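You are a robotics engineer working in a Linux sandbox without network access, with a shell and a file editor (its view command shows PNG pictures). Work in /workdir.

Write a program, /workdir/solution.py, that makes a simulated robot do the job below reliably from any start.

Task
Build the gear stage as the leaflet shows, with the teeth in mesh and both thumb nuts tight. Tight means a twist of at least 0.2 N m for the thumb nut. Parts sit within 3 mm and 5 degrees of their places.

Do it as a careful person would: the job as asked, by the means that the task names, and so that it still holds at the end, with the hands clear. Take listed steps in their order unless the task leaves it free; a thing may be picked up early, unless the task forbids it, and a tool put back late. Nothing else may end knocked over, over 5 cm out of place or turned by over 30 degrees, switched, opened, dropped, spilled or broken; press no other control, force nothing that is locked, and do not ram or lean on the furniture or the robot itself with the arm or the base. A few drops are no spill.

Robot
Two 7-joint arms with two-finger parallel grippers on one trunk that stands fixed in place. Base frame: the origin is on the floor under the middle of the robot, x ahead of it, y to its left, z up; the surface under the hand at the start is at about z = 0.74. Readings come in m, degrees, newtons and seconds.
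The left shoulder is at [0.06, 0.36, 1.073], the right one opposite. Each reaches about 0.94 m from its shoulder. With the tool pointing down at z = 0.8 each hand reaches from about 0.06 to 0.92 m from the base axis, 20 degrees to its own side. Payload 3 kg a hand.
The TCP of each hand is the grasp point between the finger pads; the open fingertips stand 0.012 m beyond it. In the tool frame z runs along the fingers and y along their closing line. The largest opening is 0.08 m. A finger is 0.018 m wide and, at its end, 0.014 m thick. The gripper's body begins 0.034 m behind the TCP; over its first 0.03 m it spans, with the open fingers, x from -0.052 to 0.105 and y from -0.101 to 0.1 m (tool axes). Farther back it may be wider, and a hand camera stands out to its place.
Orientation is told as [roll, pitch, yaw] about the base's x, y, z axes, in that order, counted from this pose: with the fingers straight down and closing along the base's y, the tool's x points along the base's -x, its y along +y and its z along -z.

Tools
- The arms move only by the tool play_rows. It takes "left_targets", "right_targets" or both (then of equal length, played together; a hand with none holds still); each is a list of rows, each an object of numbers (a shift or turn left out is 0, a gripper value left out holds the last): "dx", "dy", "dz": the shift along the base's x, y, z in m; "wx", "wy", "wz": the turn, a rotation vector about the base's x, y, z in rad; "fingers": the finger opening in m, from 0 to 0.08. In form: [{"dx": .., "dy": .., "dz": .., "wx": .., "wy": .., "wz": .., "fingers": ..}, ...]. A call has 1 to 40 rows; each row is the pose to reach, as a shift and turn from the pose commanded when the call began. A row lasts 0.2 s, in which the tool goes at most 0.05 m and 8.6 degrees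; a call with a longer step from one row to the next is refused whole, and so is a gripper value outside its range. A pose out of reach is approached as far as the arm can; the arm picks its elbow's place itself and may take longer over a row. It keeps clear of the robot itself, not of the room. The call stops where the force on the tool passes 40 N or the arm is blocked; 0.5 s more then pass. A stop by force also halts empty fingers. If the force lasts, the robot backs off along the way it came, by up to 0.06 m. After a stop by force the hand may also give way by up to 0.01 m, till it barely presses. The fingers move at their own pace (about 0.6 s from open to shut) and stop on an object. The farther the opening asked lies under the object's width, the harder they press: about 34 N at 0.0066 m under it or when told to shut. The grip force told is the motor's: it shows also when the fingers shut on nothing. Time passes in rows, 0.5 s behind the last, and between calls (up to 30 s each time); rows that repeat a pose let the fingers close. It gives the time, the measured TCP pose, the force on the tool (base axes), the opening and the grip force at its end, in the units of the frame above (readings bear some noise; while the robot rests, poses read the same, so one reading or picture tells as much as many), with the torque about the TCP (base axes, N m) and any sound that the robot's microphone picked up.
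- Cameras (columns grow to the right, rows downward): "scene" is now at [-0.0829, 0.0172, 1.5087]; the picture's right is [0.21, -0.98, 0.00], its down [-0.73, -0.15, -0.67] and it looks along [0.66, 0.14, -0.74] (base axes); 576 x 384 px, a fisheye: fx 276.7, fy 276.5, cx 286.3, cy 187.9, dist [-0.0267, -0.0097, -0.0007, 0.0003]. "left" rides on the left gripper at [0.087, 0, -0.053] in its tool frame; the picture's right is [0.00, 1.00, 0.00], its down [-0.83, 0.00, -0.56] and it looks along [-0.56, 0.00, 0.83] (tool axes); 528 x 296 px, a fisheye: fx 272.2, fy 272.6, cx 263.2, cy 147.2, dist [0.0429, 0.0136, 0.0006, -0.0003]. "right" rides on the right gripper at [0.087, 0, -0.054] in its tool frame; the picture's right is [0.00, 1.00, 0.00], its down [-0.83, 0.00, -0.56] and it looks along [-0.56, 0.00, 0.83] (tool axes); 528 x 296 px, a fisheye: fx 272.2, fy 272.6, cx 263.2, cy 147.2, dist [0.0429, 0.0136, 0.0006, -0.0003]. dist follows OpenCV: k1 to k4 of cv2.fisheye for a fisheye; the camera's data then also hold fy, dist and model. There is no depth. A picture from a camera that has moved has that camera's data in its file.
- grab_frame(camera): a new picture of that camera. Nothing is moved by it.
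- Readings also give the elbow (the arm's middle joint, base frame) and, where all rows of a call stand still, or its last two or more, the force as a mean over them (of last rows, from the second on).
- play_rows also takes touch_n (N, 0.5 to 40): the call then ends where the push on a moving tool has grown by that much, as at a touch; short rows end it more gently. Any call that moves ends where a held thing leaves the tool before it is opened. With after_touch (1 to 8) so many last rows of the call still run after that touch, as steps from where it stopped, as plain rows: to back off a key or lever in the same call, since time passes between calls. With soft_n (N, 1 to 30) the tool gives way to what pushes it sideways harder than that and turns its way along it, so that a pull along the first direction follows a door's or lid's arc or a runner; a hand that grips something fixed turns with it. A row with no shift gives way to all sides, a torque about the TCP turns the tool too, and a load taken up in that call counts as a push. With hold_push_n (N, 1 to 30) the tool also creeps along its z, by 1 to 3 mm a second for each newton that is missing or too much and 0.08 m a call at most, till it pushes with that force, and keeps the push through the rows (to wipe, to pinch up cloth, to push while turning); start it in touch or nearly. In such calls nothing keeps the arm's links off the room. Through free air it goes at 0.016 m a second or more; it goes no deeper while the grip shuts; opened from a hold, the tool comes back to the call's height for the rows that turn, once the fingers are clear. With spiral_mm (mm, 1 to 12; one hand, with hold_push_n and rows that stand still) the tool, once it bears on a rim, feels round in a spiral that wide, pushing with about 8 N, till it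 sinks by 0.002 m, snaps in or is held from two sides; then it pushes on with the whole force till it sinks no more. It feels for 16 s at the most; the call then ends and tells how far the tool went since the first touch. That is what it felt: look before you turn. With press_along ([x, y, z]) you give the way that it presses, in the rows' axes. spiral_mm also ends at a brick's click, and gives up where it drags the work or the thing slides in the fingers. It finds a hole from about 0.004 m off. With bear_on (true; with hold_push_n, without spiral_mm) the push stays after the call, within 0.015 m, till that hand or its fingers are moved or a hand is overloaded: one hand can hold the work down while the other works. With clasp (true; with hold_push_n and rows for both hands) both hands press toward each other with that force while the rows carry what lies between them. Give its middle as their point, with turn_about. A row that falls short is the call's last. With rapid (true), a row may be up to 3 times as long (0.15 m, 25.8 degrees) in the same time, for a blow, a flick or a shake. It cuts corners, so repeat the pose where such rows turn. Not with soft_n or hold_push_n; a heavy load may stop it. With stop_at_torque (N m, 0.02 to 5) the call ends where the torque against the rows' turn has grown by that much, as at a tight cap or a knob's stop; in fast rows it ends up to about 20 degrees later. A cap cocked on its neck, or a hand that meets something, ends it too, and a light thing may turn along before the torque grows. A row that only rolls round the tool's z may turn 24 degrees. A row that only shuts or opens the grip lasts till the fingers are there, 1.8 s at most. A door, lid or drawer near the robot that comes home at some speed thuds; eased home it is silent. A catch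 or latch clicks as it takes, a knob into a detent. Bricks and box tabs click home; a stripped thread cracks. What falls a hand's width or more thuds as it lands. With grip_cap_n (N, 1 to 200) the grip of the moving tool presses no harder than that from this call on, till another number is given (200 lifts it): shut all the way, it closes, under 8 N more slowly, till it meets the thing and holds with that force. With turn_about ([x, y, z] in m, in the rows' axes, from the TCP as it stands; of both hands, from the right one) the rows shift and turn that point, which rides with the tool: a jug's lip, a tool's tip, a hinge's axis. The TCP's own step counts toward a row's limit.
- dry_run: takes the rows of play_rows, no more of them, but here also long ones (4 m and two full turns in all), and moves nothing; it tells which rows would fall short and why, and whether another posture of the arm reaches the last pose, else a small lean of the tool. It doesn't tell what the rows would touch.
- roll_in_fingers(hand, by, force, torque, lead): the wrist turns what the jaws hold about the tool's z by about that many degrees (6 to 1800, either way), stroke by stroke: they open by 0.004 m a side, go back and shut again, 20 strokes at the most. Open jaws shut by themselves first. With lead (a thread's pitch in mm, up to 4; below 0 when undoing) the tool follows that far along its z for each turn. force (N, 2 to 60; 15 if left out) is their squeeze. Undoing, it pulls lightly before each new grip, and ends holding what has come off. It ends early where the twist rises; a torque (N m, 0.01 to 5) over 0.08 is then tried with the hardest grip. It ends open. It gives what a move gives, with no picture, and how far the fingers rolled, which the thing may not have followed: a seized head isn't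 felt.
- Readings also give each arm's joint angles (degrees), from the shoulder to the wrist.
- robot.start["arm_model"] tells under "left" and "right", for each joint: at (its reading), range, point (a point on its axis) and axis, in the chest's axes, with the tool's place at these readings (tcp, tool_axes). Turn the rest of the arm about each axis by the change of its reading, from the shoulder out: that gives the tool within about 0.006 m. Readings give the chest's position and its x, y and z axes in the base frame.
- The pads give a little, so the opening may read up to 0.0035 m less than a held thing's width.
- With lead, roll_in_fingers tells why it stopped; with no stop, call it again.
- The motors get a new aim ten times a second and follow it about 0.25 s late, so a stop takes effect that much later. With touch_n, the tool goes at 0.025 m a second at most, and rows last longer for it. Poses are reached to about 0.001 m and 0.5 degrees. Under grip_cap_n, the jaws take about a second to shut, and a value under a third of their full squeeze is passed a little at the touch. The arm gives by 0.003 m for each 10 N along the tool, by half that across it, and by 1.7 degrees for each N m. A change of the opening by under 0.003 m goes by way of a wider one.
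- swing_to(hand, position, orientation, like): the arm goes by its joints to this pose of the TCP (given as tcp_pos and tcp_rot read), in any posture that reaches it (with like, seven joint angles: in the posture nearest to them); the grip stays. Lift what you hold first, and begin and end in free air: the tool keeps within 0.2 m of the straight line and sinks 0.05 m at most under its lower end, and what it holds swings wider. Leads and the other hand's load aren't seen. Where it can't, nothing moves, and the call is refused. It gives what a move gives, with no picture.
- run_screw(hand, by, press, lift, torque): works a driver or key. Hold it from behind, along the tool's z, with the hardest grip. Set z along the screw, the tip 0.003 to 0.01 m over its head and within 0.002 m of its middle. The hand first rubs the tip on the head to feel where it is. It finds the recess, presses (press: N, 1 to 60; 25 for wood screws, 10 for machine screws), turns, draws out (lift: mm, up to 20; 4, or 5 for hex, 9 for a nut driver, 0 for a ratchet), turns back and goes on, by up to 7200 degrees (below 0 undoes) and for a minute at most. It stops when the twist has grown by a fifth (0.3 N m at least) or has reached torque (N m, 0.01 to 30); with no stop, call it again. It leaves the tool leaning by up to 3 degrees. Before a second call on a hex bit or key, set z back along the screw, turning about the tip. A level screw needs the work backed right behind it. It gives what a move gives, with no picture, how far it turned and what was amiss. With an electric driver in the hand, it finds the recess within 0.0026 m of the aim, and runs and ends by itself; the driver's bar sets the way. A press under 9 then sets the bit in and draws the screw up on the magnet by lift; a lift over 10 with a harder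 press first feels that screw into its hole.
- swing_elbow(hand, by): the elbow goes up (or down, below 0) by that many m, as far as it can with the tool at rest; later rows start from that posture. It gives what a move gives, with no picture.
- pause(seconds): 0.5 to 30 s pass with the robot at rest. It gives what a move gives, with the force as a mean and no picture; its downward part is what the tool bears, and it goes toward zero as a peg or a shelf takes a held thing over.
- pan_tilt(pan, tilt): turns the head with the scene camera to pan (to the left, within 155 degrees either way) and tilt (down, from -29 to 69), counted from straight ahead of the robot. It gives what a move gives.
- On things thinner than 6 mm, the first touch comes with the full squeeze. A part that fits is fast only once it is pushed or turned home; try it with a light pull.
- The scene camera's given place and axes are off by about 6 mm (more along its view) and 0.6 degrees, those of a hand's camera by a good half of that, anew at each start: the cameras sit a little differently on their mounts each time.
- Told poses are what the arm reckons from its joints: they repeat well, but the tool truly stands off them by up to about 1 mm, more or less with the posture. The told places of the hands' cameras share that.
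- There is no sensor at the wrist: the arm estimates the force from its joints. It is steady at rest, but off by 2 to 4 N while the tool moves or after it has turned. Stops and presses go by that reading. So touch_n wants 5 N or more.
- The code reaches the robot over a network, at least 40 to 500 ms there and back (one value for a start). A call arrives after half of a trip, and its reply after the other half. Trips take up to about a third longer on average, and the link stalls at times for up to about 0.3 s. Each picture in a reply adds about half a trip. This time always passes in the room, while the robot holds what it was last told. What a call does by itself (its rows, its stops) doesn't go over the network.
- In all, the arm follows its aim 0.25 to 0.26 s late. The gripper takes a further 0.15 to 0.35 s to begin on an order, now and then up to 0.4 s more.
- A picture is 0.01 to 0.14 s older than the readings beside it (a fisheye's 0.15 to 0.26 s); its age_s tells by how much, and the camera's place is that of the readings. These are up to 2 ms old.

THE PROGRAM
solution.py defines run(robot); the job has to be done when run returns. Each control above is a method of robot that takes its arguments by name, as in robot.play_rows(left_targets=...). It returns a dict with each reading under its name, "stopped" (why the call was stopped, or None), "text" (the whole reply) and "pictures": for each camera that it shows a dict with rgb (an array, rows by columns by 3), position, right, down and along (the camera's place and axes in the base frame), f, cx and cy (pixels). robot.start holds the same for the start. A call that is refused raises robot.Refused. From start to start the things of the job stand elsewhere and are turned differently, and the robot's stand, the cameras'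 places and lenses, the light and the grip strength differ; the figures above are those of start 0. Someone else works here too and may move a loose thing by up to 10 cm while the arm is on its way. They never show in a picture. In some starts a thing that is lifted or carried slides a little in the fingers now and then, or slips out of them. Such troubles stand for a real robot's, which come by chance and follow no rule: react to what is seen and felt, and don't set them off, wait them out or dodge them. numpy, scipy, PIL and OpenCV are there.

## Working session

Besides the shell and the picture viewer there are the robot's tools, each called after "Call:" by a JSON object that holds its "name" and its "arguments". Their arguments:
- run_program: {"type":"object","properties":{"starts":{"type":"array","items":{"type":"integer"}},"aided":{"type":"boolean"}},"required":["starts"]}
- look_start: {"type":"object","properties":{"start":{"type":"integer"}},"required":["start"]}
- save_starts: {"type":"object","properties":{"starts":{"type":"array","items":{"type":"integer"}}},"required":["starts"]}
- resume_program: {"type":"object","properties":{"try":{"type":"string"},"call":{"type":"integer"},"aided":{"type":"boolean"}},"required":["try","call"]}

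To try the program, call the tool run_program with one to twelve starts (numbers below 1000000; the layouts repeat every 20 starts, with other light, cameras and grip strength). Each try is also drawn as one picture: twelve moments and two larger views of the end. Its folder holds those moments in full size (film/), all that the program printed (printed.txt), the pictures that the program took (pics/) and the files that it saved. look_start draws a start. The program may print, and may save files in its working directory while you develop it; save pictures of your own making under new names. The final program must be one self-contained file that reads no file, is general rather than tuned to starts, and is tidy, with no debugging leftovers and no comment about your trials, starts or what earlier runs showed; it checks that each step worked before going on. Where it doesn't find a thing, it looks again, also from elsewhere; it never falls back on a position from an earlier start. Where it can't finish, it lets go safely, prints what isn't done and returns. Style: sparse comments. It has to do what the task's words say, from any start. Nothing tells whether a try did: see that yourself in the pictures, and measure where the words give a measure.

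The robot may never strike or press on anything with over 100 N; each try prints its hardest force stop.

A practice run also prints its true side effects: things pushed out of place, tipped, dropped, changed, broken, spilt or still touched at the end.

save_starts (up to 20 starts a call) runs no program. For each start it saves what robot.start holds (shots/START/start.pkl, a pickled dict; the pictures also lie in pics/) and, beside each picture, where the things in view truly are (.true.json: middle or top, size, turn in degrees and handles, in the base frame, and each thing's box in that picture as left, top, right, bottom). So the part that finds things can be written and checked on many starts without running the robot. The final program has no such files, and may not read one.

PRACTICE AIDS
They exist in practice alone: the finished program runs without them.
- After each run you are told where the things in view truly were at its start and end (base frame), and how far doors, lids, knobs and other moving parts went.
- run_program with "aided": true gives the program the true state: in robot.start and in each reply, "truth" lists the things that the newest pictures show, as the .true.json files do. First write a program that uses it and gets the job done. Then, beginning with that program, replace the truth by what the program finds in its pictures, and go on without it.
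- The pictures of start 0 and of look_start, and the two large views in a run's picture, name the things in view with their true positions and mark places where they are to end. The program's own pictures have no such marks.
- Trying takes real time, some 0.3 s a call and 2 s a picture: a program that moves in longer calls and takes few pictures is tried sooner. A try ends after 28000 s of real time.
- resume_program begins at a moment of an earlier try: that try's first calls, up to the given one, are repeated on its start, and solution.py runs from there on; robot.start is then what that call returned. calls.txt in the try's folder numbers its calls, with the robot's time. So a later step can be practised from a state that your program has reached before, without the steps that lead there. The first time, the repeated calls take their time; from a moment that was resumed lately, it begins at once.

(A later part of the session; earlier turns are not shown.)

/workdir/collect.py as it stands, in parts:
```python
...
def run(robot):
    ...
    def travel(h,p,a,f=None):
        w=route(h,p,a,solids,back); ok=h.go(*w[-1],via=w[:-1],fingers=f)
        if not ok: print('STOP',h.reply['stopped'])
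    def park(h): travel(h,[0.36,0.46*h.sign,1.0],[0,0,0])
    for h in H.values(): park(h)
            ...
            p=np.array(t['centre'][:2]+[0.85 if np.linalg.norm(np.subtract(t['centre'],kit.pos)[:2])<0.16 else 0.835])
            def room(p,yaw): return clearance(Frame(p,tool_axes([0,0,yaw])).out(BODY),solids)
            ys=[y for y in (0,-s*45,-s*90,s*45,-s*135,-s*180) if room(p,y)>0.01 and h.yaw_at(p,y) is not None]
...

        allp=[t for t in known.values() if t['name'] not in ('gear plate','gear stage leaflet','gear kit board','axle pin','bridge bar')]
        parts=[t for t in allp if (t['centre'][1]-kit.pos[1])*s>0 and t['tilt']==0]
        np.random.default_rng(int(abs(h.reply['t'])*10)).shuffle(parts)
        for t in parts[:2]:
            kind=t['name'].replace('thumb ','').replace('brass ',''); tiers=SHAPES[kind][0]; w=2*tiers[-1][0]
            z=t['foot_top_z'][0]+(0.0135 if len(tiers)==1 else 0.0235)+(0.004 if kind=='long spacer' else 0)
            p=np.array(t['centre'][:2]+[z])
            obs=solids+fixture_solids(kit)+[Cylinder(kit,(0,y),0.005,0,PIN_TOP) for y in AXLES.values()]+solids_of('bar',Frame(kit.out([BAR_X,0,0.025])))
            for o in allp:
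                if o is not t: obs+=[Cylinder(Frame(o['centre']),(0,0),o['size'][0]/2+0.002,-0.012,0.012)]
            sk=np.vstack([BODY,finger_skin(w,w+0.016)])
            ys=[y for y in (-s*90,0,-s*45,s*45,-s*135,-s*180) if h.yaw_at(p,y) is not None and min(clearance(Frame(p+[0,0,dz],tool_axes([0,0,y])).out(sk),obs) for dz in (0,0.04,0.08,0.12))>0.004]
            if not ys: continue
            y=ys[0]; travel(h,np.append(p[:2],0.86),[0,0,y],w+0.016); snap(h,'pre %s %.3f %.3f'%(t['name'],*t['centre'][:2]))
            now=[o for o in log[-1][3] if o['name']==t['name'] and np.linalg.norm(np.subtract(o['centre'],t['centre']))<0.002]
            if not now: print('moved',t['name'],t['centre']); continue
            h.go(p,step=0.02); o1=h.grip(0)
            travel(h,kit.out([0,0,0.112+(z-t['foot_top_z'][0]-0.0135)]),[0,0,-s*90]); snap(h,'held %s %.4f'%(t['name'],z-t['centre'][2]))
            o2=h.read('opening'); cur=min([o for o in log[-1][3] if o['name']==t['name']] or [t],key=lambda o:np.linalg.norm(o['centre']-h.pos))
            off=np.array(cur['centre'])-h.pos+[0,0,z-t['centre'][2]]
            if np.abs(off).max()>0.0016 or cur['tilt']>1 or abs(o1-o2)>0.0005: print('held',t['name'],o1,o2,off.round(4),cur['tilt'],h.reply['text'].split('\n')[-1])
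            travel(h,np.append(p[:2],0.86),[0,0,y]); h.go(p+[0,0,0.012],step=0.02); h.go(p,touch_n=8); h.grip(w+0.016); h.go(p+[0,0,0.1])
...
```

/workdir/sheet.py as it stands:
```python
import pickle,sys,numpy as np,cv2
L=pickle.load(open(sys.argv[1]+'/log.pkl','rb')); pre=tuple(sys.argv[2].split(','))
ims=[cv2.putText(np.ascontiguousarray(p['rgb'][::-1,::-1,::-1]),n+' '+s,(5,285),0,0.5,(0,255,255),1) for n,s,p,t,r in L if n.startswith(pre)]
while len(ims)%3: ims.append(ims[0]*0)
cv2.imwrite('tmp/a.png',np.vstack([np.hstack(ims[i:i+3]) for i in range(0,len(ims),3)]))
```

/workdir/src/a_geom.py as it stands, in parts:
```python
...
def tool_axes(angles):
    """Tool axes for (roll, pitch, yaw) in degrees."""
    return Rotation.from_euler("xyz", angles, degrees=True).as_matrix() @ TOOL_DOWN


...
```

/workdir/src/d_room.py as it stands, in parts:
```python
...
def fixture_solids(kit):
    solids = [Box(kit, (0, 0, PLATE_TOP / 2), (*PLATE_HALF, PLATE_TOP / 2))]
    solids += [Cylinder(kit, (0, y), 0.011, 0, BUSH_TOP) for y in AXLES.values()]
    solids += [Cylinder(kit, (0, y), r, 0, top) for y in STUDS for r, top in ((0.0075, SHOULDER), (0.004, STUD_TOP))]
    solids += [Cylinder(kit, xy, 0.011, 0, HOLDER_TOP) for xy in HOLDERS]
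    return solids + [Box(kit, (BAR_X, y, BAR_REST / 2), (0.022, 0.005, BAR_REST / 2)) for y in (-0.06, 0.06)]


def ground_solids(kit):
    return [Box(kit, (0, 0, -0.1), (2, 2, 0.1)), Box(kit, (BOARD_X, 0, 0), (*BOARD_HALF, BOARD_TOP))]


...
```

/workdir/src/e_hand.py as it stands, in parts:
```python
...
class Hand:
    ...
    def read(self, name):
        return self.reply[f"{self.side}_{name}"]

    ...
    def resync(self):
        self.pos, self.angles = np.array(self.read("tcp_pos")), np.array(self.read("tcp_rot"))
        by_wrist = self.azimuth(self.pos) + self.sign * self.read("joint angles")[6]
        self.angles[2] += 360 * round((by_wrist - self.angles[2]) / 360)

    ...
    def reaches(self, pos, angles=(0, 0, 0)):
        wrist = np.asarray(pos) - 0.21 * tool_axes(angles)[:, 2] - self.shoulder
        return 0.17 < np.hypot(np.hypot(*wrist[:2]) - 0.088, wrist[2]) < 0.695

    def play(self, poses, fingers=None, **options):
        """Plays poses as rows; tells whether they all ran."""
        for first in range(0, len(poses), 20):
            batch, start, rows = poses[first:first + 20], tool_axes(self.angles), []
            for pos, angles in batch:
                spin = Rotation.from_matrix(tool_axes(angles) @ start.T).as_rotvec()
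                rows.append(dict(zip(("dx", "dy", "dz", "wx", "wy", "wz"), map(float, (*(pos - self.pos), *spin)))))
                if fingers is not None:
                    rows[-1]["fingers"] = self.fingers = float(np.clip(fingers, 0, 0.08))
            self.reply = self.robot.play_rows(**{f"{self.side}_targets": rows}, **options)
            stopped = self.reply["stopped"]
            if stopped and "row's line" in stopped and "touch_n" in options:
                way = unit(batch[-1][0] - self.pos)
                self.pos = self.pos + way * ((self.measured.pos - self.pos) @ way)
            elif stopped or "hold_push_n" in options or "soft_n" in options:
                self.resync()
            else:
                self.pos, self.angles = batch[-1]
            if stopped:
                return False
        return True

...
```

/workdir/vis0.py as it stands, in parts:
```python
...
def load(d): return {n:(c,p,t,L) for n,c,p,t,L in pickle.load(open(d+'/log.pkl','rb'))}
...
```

Call:
{"name": "run_program", "arguments": {"starts": [21,23,24,25,26,27,28,29,30], "aided": true}}

```text
start 21: the program ran to its end; ended at 259 s after 156 calls; force stops 0; side effects: none; picture: runs/009_start21/film.png
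truly, at the start (base frame, m): axle pin middle [0.54, 0.09, 0.778], turned -90.0 degrees; axle pin middle [0.54, 0.14, 0.778], turned -90.0 degrees; axle pin middle [0.54, 0.19, 0.778], turned -90.0 degrees; brass pinion middle [0.581, -0.124, 0.754], turned 164.0 degrees; double gear middle [0.528, 0.335, 0.75], turned 57.0 degrees; output gear middle [0.311, -0.374, 0.759], turned 25.0 degrees; short spacer middle [0.644, -0.318, 0.745], turned -13.0 degrees; short spacer middle [0.543, 0.055, 0.754], turned 39.0 degrees; long spacer middle [0.446, 0.083, 0.76], turned -54.0 degrees; bridge bar middle [0.535, -0.08, 0.765], turned -90.0 degrees; thumb nut middle [0.54, -0.221, 0.757], turned -173.0 degrees; thumb nut middle [0.281, -0.128, 0.748], turned -47.0 degrees; gear stage leaflet middle [0.739, -0.045, 0.873], turned -87.0 degrees; gear kit board middle [0.455, -0.08, 0.754], turned -90.0 degrees; gear plate middle [0.405, -0.08, 0.79], turned -90.0 degrees
truly, at the end (base frame, m): axle pin middle [0.405, -0.123, 0.792], turned -90.0 degrees; axle pin middle [0.405, -0.08, 0.792], turned -90.0 degrees; axle pin middle [0.405, -0.038, 0.792], turned -90.0 degrees; brass pinion middle [0.581, -0.124, 0.754], turned 164.0 degrees; double gear middle [0.527, 0.335, 0.75], turned 57.0 degrees; output gear middle [0.311, -0.374, 0.759], turned 25.0 degrees; short spacer middle [0.644, -0.318, 0.745], turned -13.0 degrees; short spacer middle [0.542, 0.055, 0.754], turned 38.0 degrees; long spacer middle [0.446, 0.083, 0.76], turned -54.0 degrees; bridge bar middle [0.535, -0.08, 0.765], turned -90.0 degrees; thumb nut middle [0.54, -0.221, 0.757], turned -173.0 degrees; thumb nut middle [0.281, -0.128, 0.748], turned -47.0 degrees
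pin 1 0.009 0.0085 [([0.404, -0.081, 0.806], 1), (None, 99)] 0.8259
held short spacer 0.0173 0.0173 [-0.001  -0.001   0.0015] 3 head pan, tilt: [-22.1, 39.3]
held thumb nut 0.0 0.0 [-0.124  -0.048  -0.0985] 0 head pan, tilt: [-22.1, 39.3]
held brass pinion 0.0 0.0 [ 0.176  -0.044  -0.0895] 0 head pan, tilt: [-22.1, 39.3]

start 23: the program ran to its end; ended at 279 s after 157 calls; force stops 1, the hardest at 40 N; side effects: none; picture: runs/009_start23/film.png
truly, at the start (base frame, m): axle pin middle [0.59, 0.04, 0.778], turned -90.0 degrees; axle pin middle [0.59, 0.09, 0.778], turned -90.0 degrees; axle pin middle [0.59, 0.14, 0.778], turned -90.0 degrees; brass pinion middle [0.538, -0.07, 0.754], turned 70.0 degrees; double gear middle [0.555, 0.215, 0.755], turned 137.0 degrees; output gear middle [0.575, -0.314, 0.759], turned 100.0 degrees; short spacer middle [0.635, -0.319, 0.754], turned -40.0 degrees; short spacer middle [0.397, -0.405, 0.754], turned 159.0 degrees; long spacer middle [0.366, -0.088, 0.76], turned -169.0 degrees; bridge bar middle [0.585, -0.13, 0.765], turned -90.0 degrees; thumb nut middle [0.332, -0.22, 0.748], turned 153.0 degrees; thumb nut middle [0.655, -0.119, 0.75], turned 172.0 degrees; gear kit board middle [0.505, -0.13, 0.754], turned -90.0 degrees; gear plate middle [0.455, -0.13, 0.79], turned -90.0 degrees; gear stage leaflet middle [0.799, -0.175, 0.873], turned -87.0 degrees
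truly, at the end (base frame, m): axle pin middle [0.455, -0.172, 0.792], turned -90.0 degrees; axle pin middle [0.455, -0.13, 0.792], turned -90.0 degrees; axle pin middle [0.455, -0.088, 0.792], turned -90.0 degrees; brass pinion middle [0.538, -0.071, 0.754], turned 70.0 degrees; double gear middle [0.555, 0.215, 0.755], turned 137.0 degrees; output gear middle [0.575, -0.315, 0.759], turned 100.0 degrees; short spacer middle [0.635, -0.319, 0.754], turned -40.0 degrees; short spacer middle [0.397, -0.405, 0.754], turned 159.0 degrees; long spacer middle [0.366, -0.088, 0.76], turned -147.0 degrees; bridge bar middle [0.585, -0.13, 0.765], turned -90.0 degrees; thumb nut middle [0.332, -0.22, 0.748], turned 152.0 degrees; thumb nut middle [0.655, -0.119, 0.75], turned 172.0 degrees; gear plate middle [0.455, -0.13, 0.79], turned -90.0 degrees; gear kit board middle [0.505, -0.13, 0.754], turned -90.0 degrees
held long spacer 0.0168 0.0168 [-0.001  -0.002   0.0005] 1 head pan, tilt: [-33.4, 59.4]
held thumb nut 0.0249 0.0249 [ 0.      0.     -0.0085] 0 stops so far: 1, the hardest at 40 N

start 24: the program ran to its end; ended at 261 s after 145 calls; force stops 1, the hardest at 40 N; side effects: none; picture: runs/009_start24/film.png
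truly, at the start (base frame, m): axle pin middle [0.54, 0.09, 0.778], turned -90.0 degrees; axle pin middle [0.54, 0.14, 0.778], turned -90.0 degrees; axle pin middle [0.54, 0.19, 0.778], turned -90.0 degrees; brass pinion middle [0.432, -0.242, 0.754], turned -80.0 degrees; double gear middle [0.448, 0.25, 0.757], turned 164.0 degrees; output gear middle [0.48, -0.418, 0.756], turned -19.0 degrees; short spacer middle [0.285, -0.128, 0.745], turned 63.0 degrees; short spacer middle [0.492, -0.181, 0.754], turned 102.0 degrees; long spacer middle [0.627, 0.183, 0.751], turned 68.0 degrees; bridge bar middle [0.535, -0.08, 0.765], turned -90.0 degrees; thumb nut middle [0.327, -0.177, 0.757], turned -179.0 degrees; thumb nut middle [0.572, -0.22, 0.757], turned -7.0 degrees; gear stage leaflet middle [0.725, -0.203, 0.873], turned -88.0 degrees; gear plate middle [0.405, -0.08, 0.79], turned -90.0 degrees; gear kit board middle [0.455, -0.08, 0.754], turned -90.0 degrees
truly, at the end (base frame, m): axle pin middle [0.405, -0.122, 0.792], turned -90.0 degrees; axle pin middle [0.405, -0.08, 0.792], turned -90.0 degrees; axle pin middle [0.405, -0.038, 0.792], turned -90.0 degrees; brass pinion middle [0.431, -0.242, 0.754], turned -80.0 degrees; double gear middle [0.448, 0.25, 0.757], turned 164.0 degrees; output gear middle [0.48, -0.418, 0.756], turned -19.0 degrees; short spacer middle [0.285, -0.128, 0.745], turned 65.0 degrees; short spacer middle [0.492, -0.181, 0.754], turned 102.0 degrees; long spacer middle [0.627, 0.183, 0.751], turned 68.0 degrees; bridge bar middle [0.535, -0.08, 0.765], turned -90.0 degrees; thumb nut middle [0.327, -0.177, 0.757], turned -179.0 degrees; thumb nut middle [0.572, -0.22, 0.757], turned -7.0 degrees
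held short spacer 0.016 0.016 [ 0.      0.     -0.0075] 0 stops so far: 1, the hardest at 40 N

start 25: the program ran to its end; ended at 197 s after 132 calls; force stops 0; side effects: none; picture: runs/009_start25/film.png
truly, at the start (base frame, m): axle pin middle [0.54, 0.19, 0.778], turned -90.0 degrees; axle pin middle [0.54, 0.24, 0.778], turned -90.0 degrees; axle pin middle [0.54, 0.29, 0.778], turned -90.0 degrees; brass pinion middle [0.691, 0.282, 0.745], turned 111.0 degrees; double gear middle [0.42, 0.305, 0.759], turned -116.0 degrees; output gear middle [0.577, -0.291, 0.759], turned -151.0 degrees; short spacer middle [0.482, -0.127, 0.754], turned -135.0 degrees; short spacer middle [0.489, 0.158, 0.754], turned 113.0 degrees; long spacer middle [0.33, 0.31, 0.76], turned -99.0 degrees; bridge bar middle [0.535, 0.02, 0.765], turned -90.0 degrees; thumb nut middle [0.322, -0.189, 0.757], turned 77.0 degrees; thumb nut middle [0.568, -0.138, 0.757], turned 126.0 degrees; gear stage leaflet middle [0.758, 0.013, 0.873], turned -78.0 degrees; gear kit board middle [0.455, 0.02, 0.754], turned -90.0 degrees; gear plate middle [0.405, 0.02, 0.79], turned -90.0 degrees
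truly, at the end (base frame, m): axle pin middle [0.405, -0.022, 0.792], turned -90.0 degrees; axle pin middle [0.405, 0.02, 0.792], turned -90.0 degrees; axle pin middle [0.405, 0.062, 0.792], turned -90.0 degrees; brass pinion middle [0.691, 0.282, 0.745], turned 111.0 degrees; double gear middle [0.42, 0.305, 0.759], turned -116.0 degrees; output gear middle [0.577, -0.291, 0.759], turned -151.0 degrees; short spacer middle [0.482, -0.127, 0.754], turned -135.0 degrees; short spacer middle [0.489, 0.158, 0.754], turned 113.0 degrees; bridge bar middle [0.535, 0.02, 0.765], turned -90.0 degrees; thumb nut middle [0.322, -0.189, 0.757], turned 77.0 degrees; thumb nut middle [0.568, -0.138, 0.757], turned 126.0 degrees
held short spacer 0.016 0.016 [ 0.     -0.001   0.0025] 0 head pan, tilt: [13.0, 54.9]

start 26: the program ran to its end; ended at 241 s after 149 calls; force stops 0; side effects: none; picture: runs/009_start26/film.png
truly, at the start (base frame, m): axle pin middle [0.59, 0.04, 0.778], turned -90.0 degrees; axle pin middle [0.59, 0.09, 0.778], turned -90.0 degrees; axle pin middle [0.59, 0.14, 0.778], turned -90.0 degrees; brass pinion middle [0.42, 0.193, 0.753], turned 136.0 degrees; double gear middle [0.669, 0.169, 0.755], turned -41.0 degrees; output gear middle [0.478, -0.364, 0.759], turned -46.0 degrees; short spacer middle [0.386, -0.063, 0.754], turned 54.0 degrees; short spacer middle [0.539, -0.234, 0.754], turned 158.0 degrees; long spacer middle [0.674, -0.028, 0.748], turned -91.0 degrees; bridge bar middle [0.585, -0.13, 0.765], turned -90.0 degrees; thumb nut middle [0.637, -0.35, 0.757], turned -7.0 degrees; thumb nut middle [0.354, -0.267, 0.75], turned 46.0 degrees; gear plate middle [0.455, -0.13, 0.79], turned -90.0 degrees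; gear kit board middle [0.505, -0.13, 0.754], turned -90.0 degrees; gear stage leaflet middle [0.821, -0.133, 0.873], turned -83.0 degrees
truly, at the end (base frame, m): axle pin middle [0.59, 0.04, 0.778], turned -126.0 degrees; axle pin middle [0.455, -0.13, 0.792], turned -89.0 degrees; axle pin middle [0.591, 0.14, 0.778], turned -101.0 degrees; brass pinion middle [0.42, 0.193, 0.753], turned 136.0 degrees; double gear middle [0.669, 0.169, 0.755], turned -41.0 degrees; output gear middle [0.478, -0.364, 0.759], turned -46.0 degrees; short spacer middle [0.386, -0.059, 0.754], turned 75.0 degrees; short spacer middle [0.539, -0.234, 0.754], turned 158.0 degrees; long spacer middle [0.674, -0.028, 0.748], turned -91.0 degrees; bridge bar middle [0.585, -0.13, 0.765], turned -90.0 degrees; thumb nut middle [0.637, -0.35, 0.757], turned -8.0 degrees; thumb nut middle [0.354, -0.267, 0.75], turned 46.0 degrees; gear plate middle [0.455, -0.13, 0.79], turned -90.0 degrees; gear kit board middle [0.505, -0.13, 0.754], turned -90.0 degrees
STOP stopped in row 8 (left hand): the held thing left the tool; the commanded pose is now the measured one
pin 0 0.009 0.0 [(None, 99)] 0.815
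pin 1 0.0092 0.009 [([0.457, -0.13, 0.816], 1), (None, 99)] 0.8276
STOP stopped in row 7 (left hand): the held thing left the tool; the commanded pose is now the measured one
pin 2 0.0092 0.0 [(None, 99)] 0.815
held short spacer 0.0165 0.0165 [0.002  0.006  0.0015] 1 head pan, tilt: [2.5, 53.4]

start 27: the program ran to its end; ended at 258 s after 157 calls; force stops 0; side effects: none; picture: runs/009_start27/film.png
truly, at the start (base frame, m): axle pin middle [0.59, 0.19, 0.778], turned -90.0 degrees; axle pin middle [0.59, 0.24, 0.778], turned -90.0 degrees; axle pin middle [0.59, 0.29, 0.778], turned -90.0 degrees; brass pinion middle [0.632, 0.146, 0.754], turned -170.0 degrees; double gear middle [0.445, 0.228, 0.759], turned -56.0 degrees; output gear middle [0.404, -0.245, 0.759], turned -144.0 degrees; short spacer middle [0.523, -0.051, 0.754], turned -176.0 degrees; short spacer middle [0.545, 0.18, 0.754], turned 55.0 degrees; long spacer middle [0.566, 0.352, 0.751], turned 140.0 degrees; bridge bar middle [0.585, 0.02, 0.765], turned -90.0 degrees; thumb nut middle [0.59, -0.308, 0.752], turned 66.0 degrees; thumb nut middle [0.328, -0.12, 0.748], turned -114.0 degrees; gear plate middle [0.455, 0.02, 0.79], turned -90.0 degrees; gear kit board middle [0.505, 0.02, 0.754], turned -90.0 degrees; gear stage leaflet middle [0.798, -0.051, 0.873], turned -85.0 degrees
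truly, at the end (base frame, m): axle pin middle [0.455, -0.023, 0.792], turned -90.0 degrees; axle pin middle [0.455, 0.02, 0.792], turned -90.0 degrees; axle pin middle [0.455, 0.062, 0.792], turned -90.0 degrees; brass pinion middle [0.632, 0.146, 0.754], turned -170.0 degrees; double gear middle [0.445, 0.228, 0.759], turned -56.0 degrees; output gear middle [0.404, -0.245, 0.759], turned -144.0 degrees; short spacer middle [0.523, -0.051, 0.754], turned -175.0 degrees; short spacer middle [0.545, 0.18, 0.754], turned 59.0 degrees; long spacer middle [0.566, 0.351, 0.751], turned 140.0 degrees; bridge bar middle [0.585, 0.02, 0.765], turned -90.0 degrees; thumb nut middle [0.59, -0.308, 0.752], turned 66.0 degrees; thumb nut middle [0.328, -0.12, 0.748], turned -114.0 degrees
held short spacer 0.0172 0.0172 [0.     0.001  0.0025] 0 head pan, tilt: [-16.0, 65.3]

start 28: the program ran to its end; ended at 261 s after 156 calls; force stops 0; side effects: none; picture: runs/009_start28/film.png
truly, at the start (base frame, m): axle pin middle [0.64, 0.09, 0.778], turned -90.0 degrees; axle pin middle [0.64, 0.14, 0.778], turned -90.0 degrees; axle pin middle [0.64, 0.19, 0.778], turned -90.0 degrees; brass pinion middle [0.389, 0.048, 0.745], turned 30.0 degrees; double gear middle [0.466, 0.193, 0.759], turned 45.0 degrees; output gear middle [0.396, -0.346, 0.756], turned -55.0 degrees; short spacer middle [0.376, -0.061, 0.745], turned 153.0 degrees; short spacer middle [0.512, -0.372, 0.754], turned 147.0 degrees; long spacer middle [0.596, 0.041, 0.76], turned -84.0 degrees; bridge bar middle [0.635, -0.08, 0.765], turned -90.0 degrees; thumb nut middle [0.705, -0.059, 0.75], turned -79.0 degrees; thumb nut middle [0.547, -0.301, 0.757], turned 122.0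 degrees; gear plate middle [0.505, -0.08, 0.79], turned -90.0 degrees; gear kit board middle [0.555, -0.08, 0.754], turned -90.0 degrees; gear stage leaflet middle [0.875, -0.141, 0.873], turned -98.0 degrees
truly, at the end (base frame, m): axle pin middle [0.505, -0.122, 0.792], turned -90.0 degrees; axle pin middle [0.505, -0.08, 0.792], turned -90.0 degrees; axle pin middle [0.505, -0.038, 0.792], turned -90.0 degrees; brass pinion middle [0.389, 0.048, 0.745], turned 30.0 degrees; double gear middle [0.466, 0.193, 0.759], turned 45.0 degrees; output gear middle [0.396, -0.346, 0.756], turned -55.0 degrees; short spacer middle [0.376, -0.06, 0.745], turned 155.0 degrees; short spacer middle [0.512, -0.372, 0.754], turned 150.0 degrees; long spacer middle [0.594, -0.029, 0.76], turned -103.0 degrees; bridge bar middle [0.635, -0.08, 0.765], turned -90.0 degrees; thumb nut middle [0.705, -0.059, 0.75], turned -79.0 degrees; thumb nut middle [0.547, -0.301, 0.757], turned 122.0 degrees
held long spacer 0.0 0.0 [ 0.089   0.051  -0.0895] 0 head pan, tilt: [-19.4, 33.9]

start 29: the program ran to its end; ended at 272 s after 156 calls; force stops 1, the hardest at 40 N; side effects: gs pinion on the floor; picture: runs/009_start29/film.png
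truly, at the start (base frame, m): axle pin middle [0.54, 0.19, 0.778], turned -90.0 degrees; axle pin middle [0.54, 0.24, 0.778], turned -90.0 degrees; axle pin middle [0.54, 0.29, 0.778], turned -90.0 degrees; brass pinion middle [0.289, 0.152, 0.745], turned -64.0 degrees; double gear middle [0.685, 0.267, 0.75], turned 10.0 degrees; output gear middle [0.361, -0.229, 0.759], turned 69.0 degrees; short spacer middle [0.569, -0.257, 0.754], turned -14.0 degrees; short spacer middle [0.494, -0.297, 0.754], turned -117.0 degrees; long spacer middle [0.275, -0.124, 0.751], turned -93.0 degrees; bridge bar middle [0.535, 0.02, 0.765], turned -90.0 degrees; thumb nut middle [0.333, -0.042, 0.757], turned 151.0 degrees; thumb nut middle [0.494, -0.345, 0.748], turned -167.0 degrees; gear stage leaflet middle [0.775, -0.021, 0.873], turned -98.0 degrees; gear kit board middle [0.455, 0.02, 0.754], turned -90.0 degrees; gear plate middle [0.405, 0.02, 0.79], turned -90.0 degrees
truly, at the end (base frame, m): axle pin middle [0.41, -0.023, 0.792], turned -91.0 degrees; axle pin middle [0.41, 0.019, 0.792], turned -91.0 degrees; axle pin middle [0.411, 0.062, 0.792], turned -91.0 degrees; brass pinion middle [0.653, 2.126, 0.016], turned -110.0 degrees; double gear middle [0.684, 0.266, 0.75], turned 10.0 degrees; output gear middle [0.363, -0.229, 0.759], turned 68.0 degrees; short spacer middle [0.571, -0.26, 0.754], turned -15.0 degrees; short spacer middle [0.495, -0.299, 0.754], turned -118.0 degrees; long spacer middle [0.275, -0.125, 0.751], turned -93.0 degrees; bridge bar middle [0.54, 0.018, 0.765], turned -91.0 degrees; thumb nut middle [0.338, -0.042, 0.757], turned 150.0 degrees; thumb nut middle [0.494, -0.345, 0.748], turned -167.0 degrees
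held brass pinion 0.0297 0.0297 [-0.001   0.001  -0.0085] 0 stops so far: 1, the hardest at 40 N

start 30: the program ran to its end; ended at 247 s after 156 calls; force stops 0; side effects: none; picture: runs/009_start30/film.png
truly, at the start (base frame, m): axle pin middle [0.54, 0.09, 0.778], turned -90.0 degrees; axle pin middle [0.54, 0.14, 0.778], turned -90.0 degrees; axle pin middle [0.54, 0.19, 0.778], turned -90.0 degrees; brass pinion middle [0.488, -0.244, 0.754], turned -44.0 degrees; double gear middle [0.307, 0.118, 0.758], turned -104.0 degrees; output gear middle [0.464, -0.367, 0.759], turned -172.0 degrees; short spacer middle [0.318, -0.075, 0.754], turned 116.0 degrees; short spacer middle [0.336, -0.38, 0.754], turned -132.0 degrees; long spacer middle [0.579, -0.073, 0.76], turned -77.0 degrees; bridge bar middle [0.535, -0.08, 0.765], turned -90.0 degrees; thumb nut middle [0.58, -0.288, 0.757], turned 167.0 degrees; thumb nut middle [0.57, -0.383, 0.757], turned -136.0 degrees; gear stage leaflet middle [0.759, -0.078, 0.873], turned -89.0 degrees; gear kit board middle [0.455, -0.08, 0.754], turned -90.0 degrees; gear plate middle [0.405, -0.08, 0.79], turned -90.0 degrees
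truly, at the end (base frame, m): axle pin middle [0.405, -0.122, 0.792], turned -102.0 degrees; axle pin middle [0.405, -0.08, 0.792], turned -90.0 degrees; axle pin middle [0.405, -0.038, 0.792], turned -92.0 degrees; brass pinion middle [0.489, -0.244, 0.754], turned -44.0 degrees; double gear middle [0.307, 0.118, 0.758], turned -104.0 degrees; output gear middle [0.464, -0.367, 0.759], turned -172.0 degrees; short spacer middle [0.318, -0.075, 0.754], turned 113.0 degrees; short spacer middle [0.336, -0.38, 0.754], turned -130.0 degrees; long spacer middle [0.579, -0.073, 0.76], turned -76.0 degrees; bridge bar middle [0.535, -0.08, 0.765], turned -90.0 degrees; thumb nut middle [0.58, -0.288, 0.757], turned 167.0 degrees; thumb nut middle [0.57, -0.383, 0.757], turned -136.0 degrees
pin 0 0.0088 0.0092 [([0.405, -0.122, 0.815], 0), (None, 99)] 0.8163
pin 1 0.0088 0.0088 [([0.404, -0.08, 0.816], 0), (None, 99)] 0.827
pin 2 0.0088 0.0082 [([0.405, -0.038, 0.804], 0), (None, 99)] 0.8288
held short spacer 0.017 0.017 [0.     0.     0.0025] 0 head pan, tilt: [-14.8, 58.2]
```

```bash
cd /workdir
python3 - <<'EOF'
import pickle,numpy as np
L=pickle.load(open('runs/009_start21/log.pkl','rb'))
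for n,s,p,t,r in L:
    if n.startswith(('pre','held')) and s=='right': print(n,r['t'],r[s+'_tcp_pos'],r[s+'_tcp_rot'],r[s+'_opening'],r[s+'_joint angles'])
EOF
tail -32 runs/009_start21/calls.txt | tr '\n' ';'; python3 sheet.py runs/009_start21 pre,held
```

```text
pre thumb nut 0.540 -0.221 221.7 [0.5455, -0.2166, 0.9152] [-0.1, 0.3, 91.9] 0.042 [-83.9, -40.4, 99.1, 131.9, 51.8, 54.1, -110.7]
held thumb nut 0.0055 227.6 [0.4099, -0.0761, 0.9075] [-0.1, 0.3, 91.7] 0.0 [-50.0, -44.6, 91.1, 141.8, 58.2, 55.2, -92.7]
pre brass pinion 0.581 -0.124 238.8 [0.5872, -0.1196, 0.9149] [0.0, 0.3, 1.3] 0.048 [-86.6, -58.6, 100.0, 115.3, 64.0, 69.3, -15.5]
held brass pinion 0.0085 246.2 [0.4104, -0.076, 0.9077] [0.0, 0.3, 91.7] 0.0 [-50.1, -41.7, 91.4, 142.0, 55.7, 53.2, -91.3]
125 204.6 s play_rows;126 207.4 s play_rows;127 207.5 s grab_frame;128 209.7 s play_rows;129 211.3 s play_rows;130 212.4 s play_rows;131 213.7 s play_rows;132 214.9 s play_rows;133 218.2 s play_rows;134 221.7 s play_rows;135 221.9 s grab_frame;136 223.6 s play_rows;137 224.9 s play_rows;138 227.6 s play_rows;139 227.7 s grab_frame;140 229.8 s play_rows;141 231.5 s play_rows;142 232.6 s play_rows;143 233.9 s play_rows;144 235.1 s play_rows;145 238.8 s play_rows;146 238.9 s grab_frame;147 240.7 s play_rows;148 242.1 s play_rows;149 246.2 s play_rows;150 246.3 s grab_frame;151 250.0 s play_rows;152 251.6 s play_rows;153 252.8 s play_rows;154 254.2 s play_rows;155 255.5 s play_rows;156 258.6 s play_rows;
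```

View /workdir/tmp/a.png

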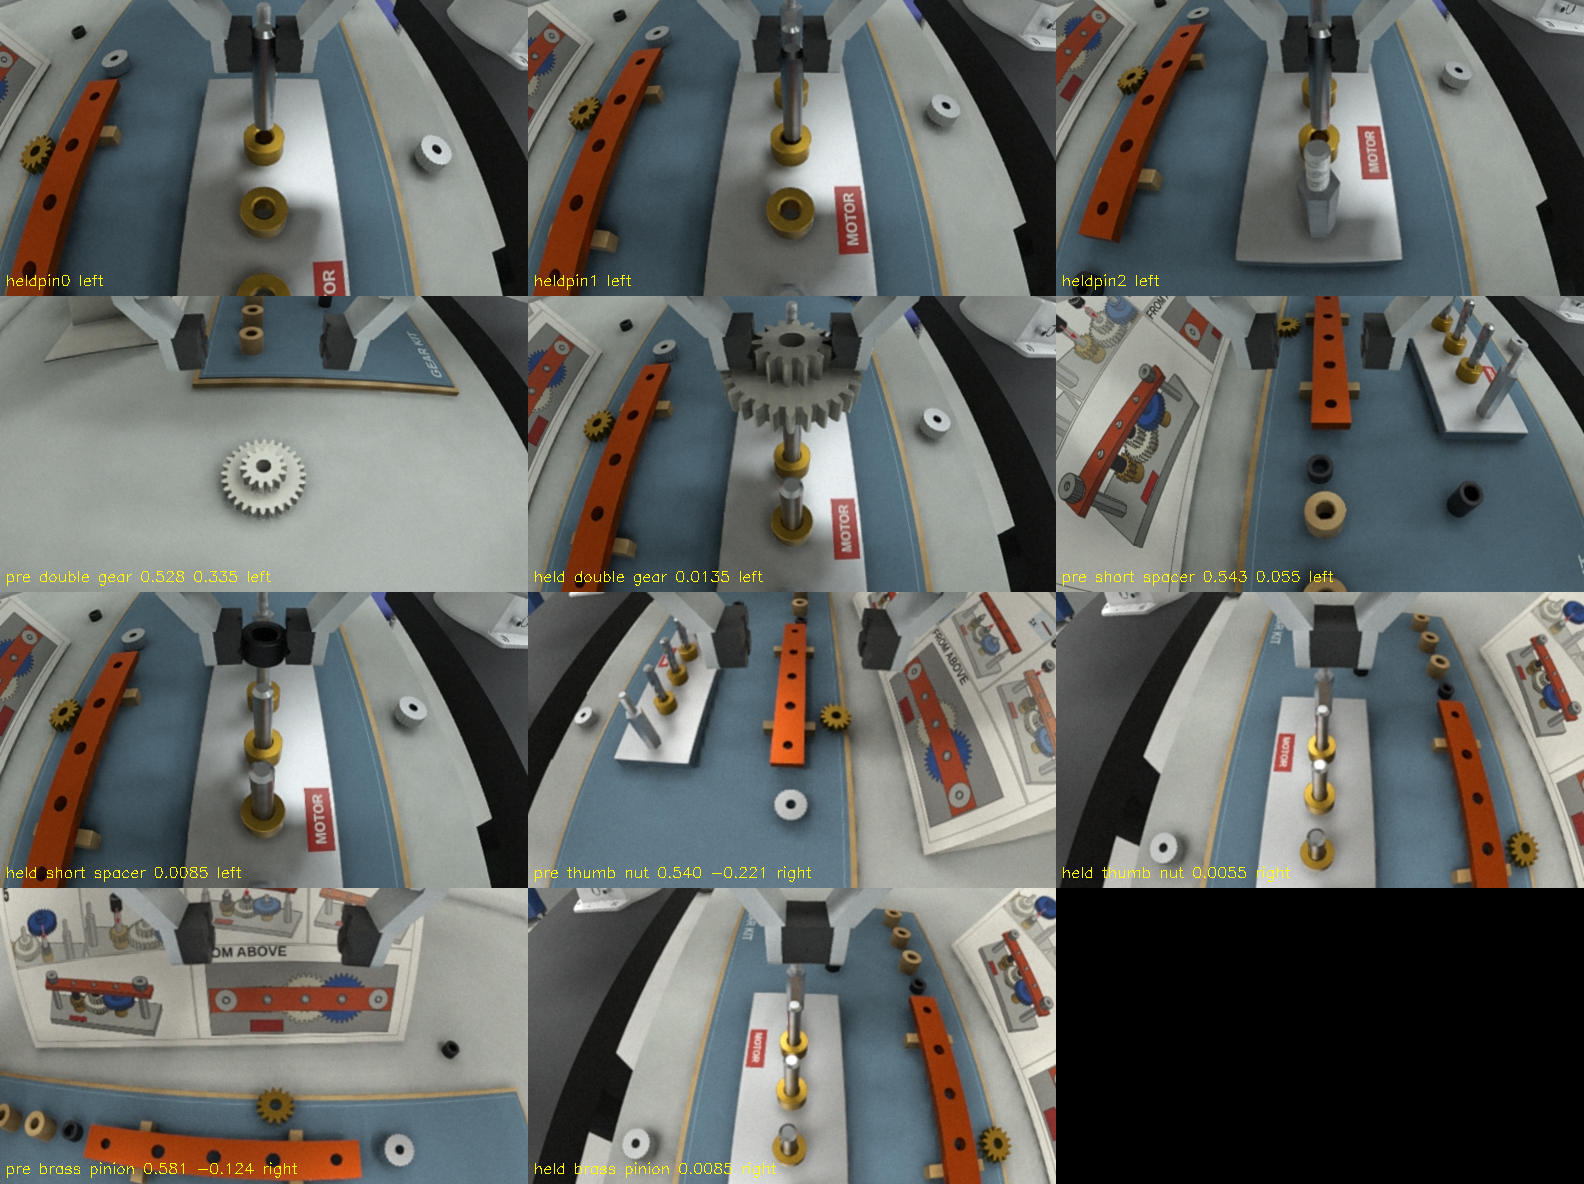

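```bash
cd /workdir; python3 - <<'EOF'
import pickle,numpy as np,glob
L=pickle.load(open('runs/009_start21/log.pkl','rb'))
for n,s,p,t,r in L:
    if s=='right' and not n.startswith(('pre','held','cal')): print(n,r['t'],r[s+'_tcp_pos'],r[s+'_tcp_rot'],np.round(r[s+'_joint angles']).astype(int),[ (k,v) for k,v in r.items() if not k.startswith(('left_','right_','chest','head','t','right j')) and v])
for f in sorted(glob.glob('runs/009*/log.pkl')):
    L=pickle.load(open(f,'rb')); print(f[5:16],max(abs(r[s+'_joint angles'][2]) for n,s,p,t,r in L),end='; ')
EOF
```

```text
high 3.8 [0.4194, -0.2495, 1.1003] [0.0, 4.7, 0.0] [  4 -30  11 142   7  72  11] []
mid0 65.4 [0.3448, -0.3498, 0.9498] [-0.2, 11.8, -0.2] [  0 -30   2 166   2  56   1] []
mid1 67.3 [0.5251, -0.3499, 0.9502] [-0.2, 0.1, -0.2] [ -1  -3   2 142   0  41   2] []
mid2 70.0 [0.3446, -0.0799, 0.9498] [-0.1, 12.2, -0.2] [ 19 -10  23 148  15  52  31] []
A short spacer 0.644 -0.318 88.4 [0.6446, -0.3181, 0.8354] [-0.1, -0.1, -0.1] [  7  27  -3 119   2  33   3] []
B short spacer 0.644 -0.318 90.5 [0.5946, -0.3177, 0.8508] [-0.1, -0.1, -0.1] [  7  19  -2 130   1  31   4] []
C short spacer 0.644 -0.318 94.6 [0.6446, -0.3178, 0.8353] [0.0, 0.1, 89.9] [ -5  28   9 119  -8  34 -80] []
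A brass pinion 0.581 -0.124 98.6 [0.5816, -0.1238, 0.8352] [0.0, 0.0, 0.2] [ 22  25   2 122  -2  32  25] []
B brass pinion 0.581 -0.124 100.7 [0.6315, -0.1238, 0.8505] [0.0, 0.1, 0.2] [ 20  30   2 112  -2  38  23] []
C brass pinion 0.581 -0.124 104.8 [0.5813, -0.1237, 0.8347] [0.0, -0.1, 90.0] [  8  26  16 122 -13  33 -57] []
A output gear 0.311 -0.374 109.8 [0.3172, -0.3703, 0.8904] [-0.2, 0.1, 1.6] [-59 -99  86 174  86  99 -54] [('right hand out of reach, approached as far as the arm can', 'row 14 (row 14: joint 2, 4 at its end (1 is at the shoulder); short by 0.007 m and 2.0 degrees)')]
B output gear 0.311 -0.374 111.8 [0.367, -0.3696, 0.9051] [-0.1, 0.3, 1.5] [-68 -80  80 165  78  83 -54] []
C output gear 0.311 -0.374 115.9 [0.3174, -0.3693, 0.8898] [0.0, 0.4, 91.7] [ -58  -99   86  174   87   99 -144] []
A thumb nut 0.540 -0.221 120.0 [0.5461, -0.2168, 0.8899] [0.0, 0.1, 1.5] [-83 -81  90 129  83  85 -33] []
B thumb nut 0.540 -0.221 122.1 [0.5958, -0.2166, 0.9054] [0.0, 0.1, 1.5] [-91 -81  89 120  81  86 -32] []
C thumb nut 0.540 -0.221 126.2 [0.5457, -0.2171, 0.8898] [0.0, 0.0, 91.6] [ -83  -74   92  130   79   79 -122] []
A thumb nut 0.281 -0.128 130.3 [0.2866, -0.1238, 0.9049] [-0.1, 0.0, 1.6] [-24 -81  81 161  79  84  -7] []
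B thumb nut 0.281 -0.128 132.4 [0.3369, -0.1231, 0.9054] [-0.1, 0.1, 1.7] [-36 -78  83 155  78  82 -13] []
C thumb nut 0.281 -0.128 136.5 [0.2868, -0.1234, 0.9052] [0.1, 0.1, 91.6] [-22 -68  79 162  73  73 -94] []
009_start21 100.0; 009_start23 47.4; 009_start24 109.4; 009_start25 115.9; 009_start26 47.9; 009_start27 72.5; 009_start28 44.7; 009_start29 116.3; 009_start30 120.5; 
```

```bash
cd /workdir
python3 - <<'EOF'
import pickle,numpy as np,glob
from solution import *
rows=[]
for f in sorted(glob.glob('runs/00[89]*/log.pkl')):
    L=pickle.load(open(f,'rb')); prev={}
    for n,s,p,t,r in L:
        q=r[s+'_joint angles']; w=np.array(r[s+'_tcp_pos'])-0.21*tool_axes(r[s+'_tcp_rot'])[:,2]-[0.06,0.36 if s=='left' else -0.36,1.073]
        d=np.hypot(np.hypot(*w[:2])-0.088,w[2])
        if abs(prev.get(s,0))<45 and (d<0.262 or d>0.66): rows.append((round(d,3),q[2],q[3],q[1]))
        prev[s]=q[2]
print(sorted(set((float(a),round(b),round(c),round(d)) for a,b,c,d in rows)))
s=open('src/e_hand.py').read()
s=s.replace('''            stopped = self.reply["stopped"]
''','''            stopped = self.reply["stopped"] or ("out of reach" in self.reply["text"] and "out of reach")
''').replace("return 0.17 <","return 0.21 <")
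open('src/e_hand.py','w').write(s)
s=open('collect.py').read()
s=s.replace("obs=solids+fixture_solids(kit)","obs=solids+([] if z>0.76 and t['foot_top_z'][0]>0.745 else ground_solids(kit)[1:])+fixture_solids(kit)")
s=s.replace("if not ys: continue\n            y=ys[0]","if not ys or np.hypot(*(p-h.shoulder)[:2])<0.32: continue\n            y=ys[0]")
s=s.replace("            def room(p,yaw)","            if np.hypot(*(p-h.shoulder)[:2])<0.325: p[0]+=0.05\n            def room(p,yaw)")
s=s.replace("def park(h): travel(h,[0.36,0.46*h.sign,1.0],[0,0,0])","def park(h): travel(h,[0.38,0.52*h.sign,1.0],[0,0,0])")
open('collect.py','w').write(s)
EOF
cat src/a_geom.py src/d_room.py src/e_hand.py collect.py > solution.py; python3 -c "import solution"
```

```text
[(0.172, 86, 174, -99), (0.188, 81, 172, -29), (0.192, 77, 173, -23), (0.204, 55, 174, -12), (0.215, 23, 173, -7), (0.216, 42, 173, -8), (0.217, 36, 172, -15), (0.219, 46, 172, -13), (0.223, 9, 172, -6), (0.223, 25, 172, -6), (0.224, 57, 171, -9), (0.227, 24, 171, -6), (0.227, 41, 171, -6), (0.233, 86, 166, -18), (0.236, 68, 168, -15), (0.242, 28, 169, -4), (0.243, 45, 168, -4), (0.249, 16, 167, -2), (0.25, 30, 167, -3), (0.253, 4, 167, -2), (0.253, 18, 167, -2), (0.254, 0, 166, -30), (0.254, 2, 166, -30), (0.259, 31, 166, -1), (0.26, 0, 164, -28), (0.26, 44, 166, -2), (0.261, 4, 164, -28), (0.261, 6, 164, -28), (0.262, 44, 165, -6), (0.665, 4, 72, 54), (0.665, 18, 71, 55), (0.666, 6, 71, 52), (0.676, 9, 67, 56), (0.676, 16, 66, 57), (0.682, 17, 64, 59), (0.682, 30, 63, 62)]
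```

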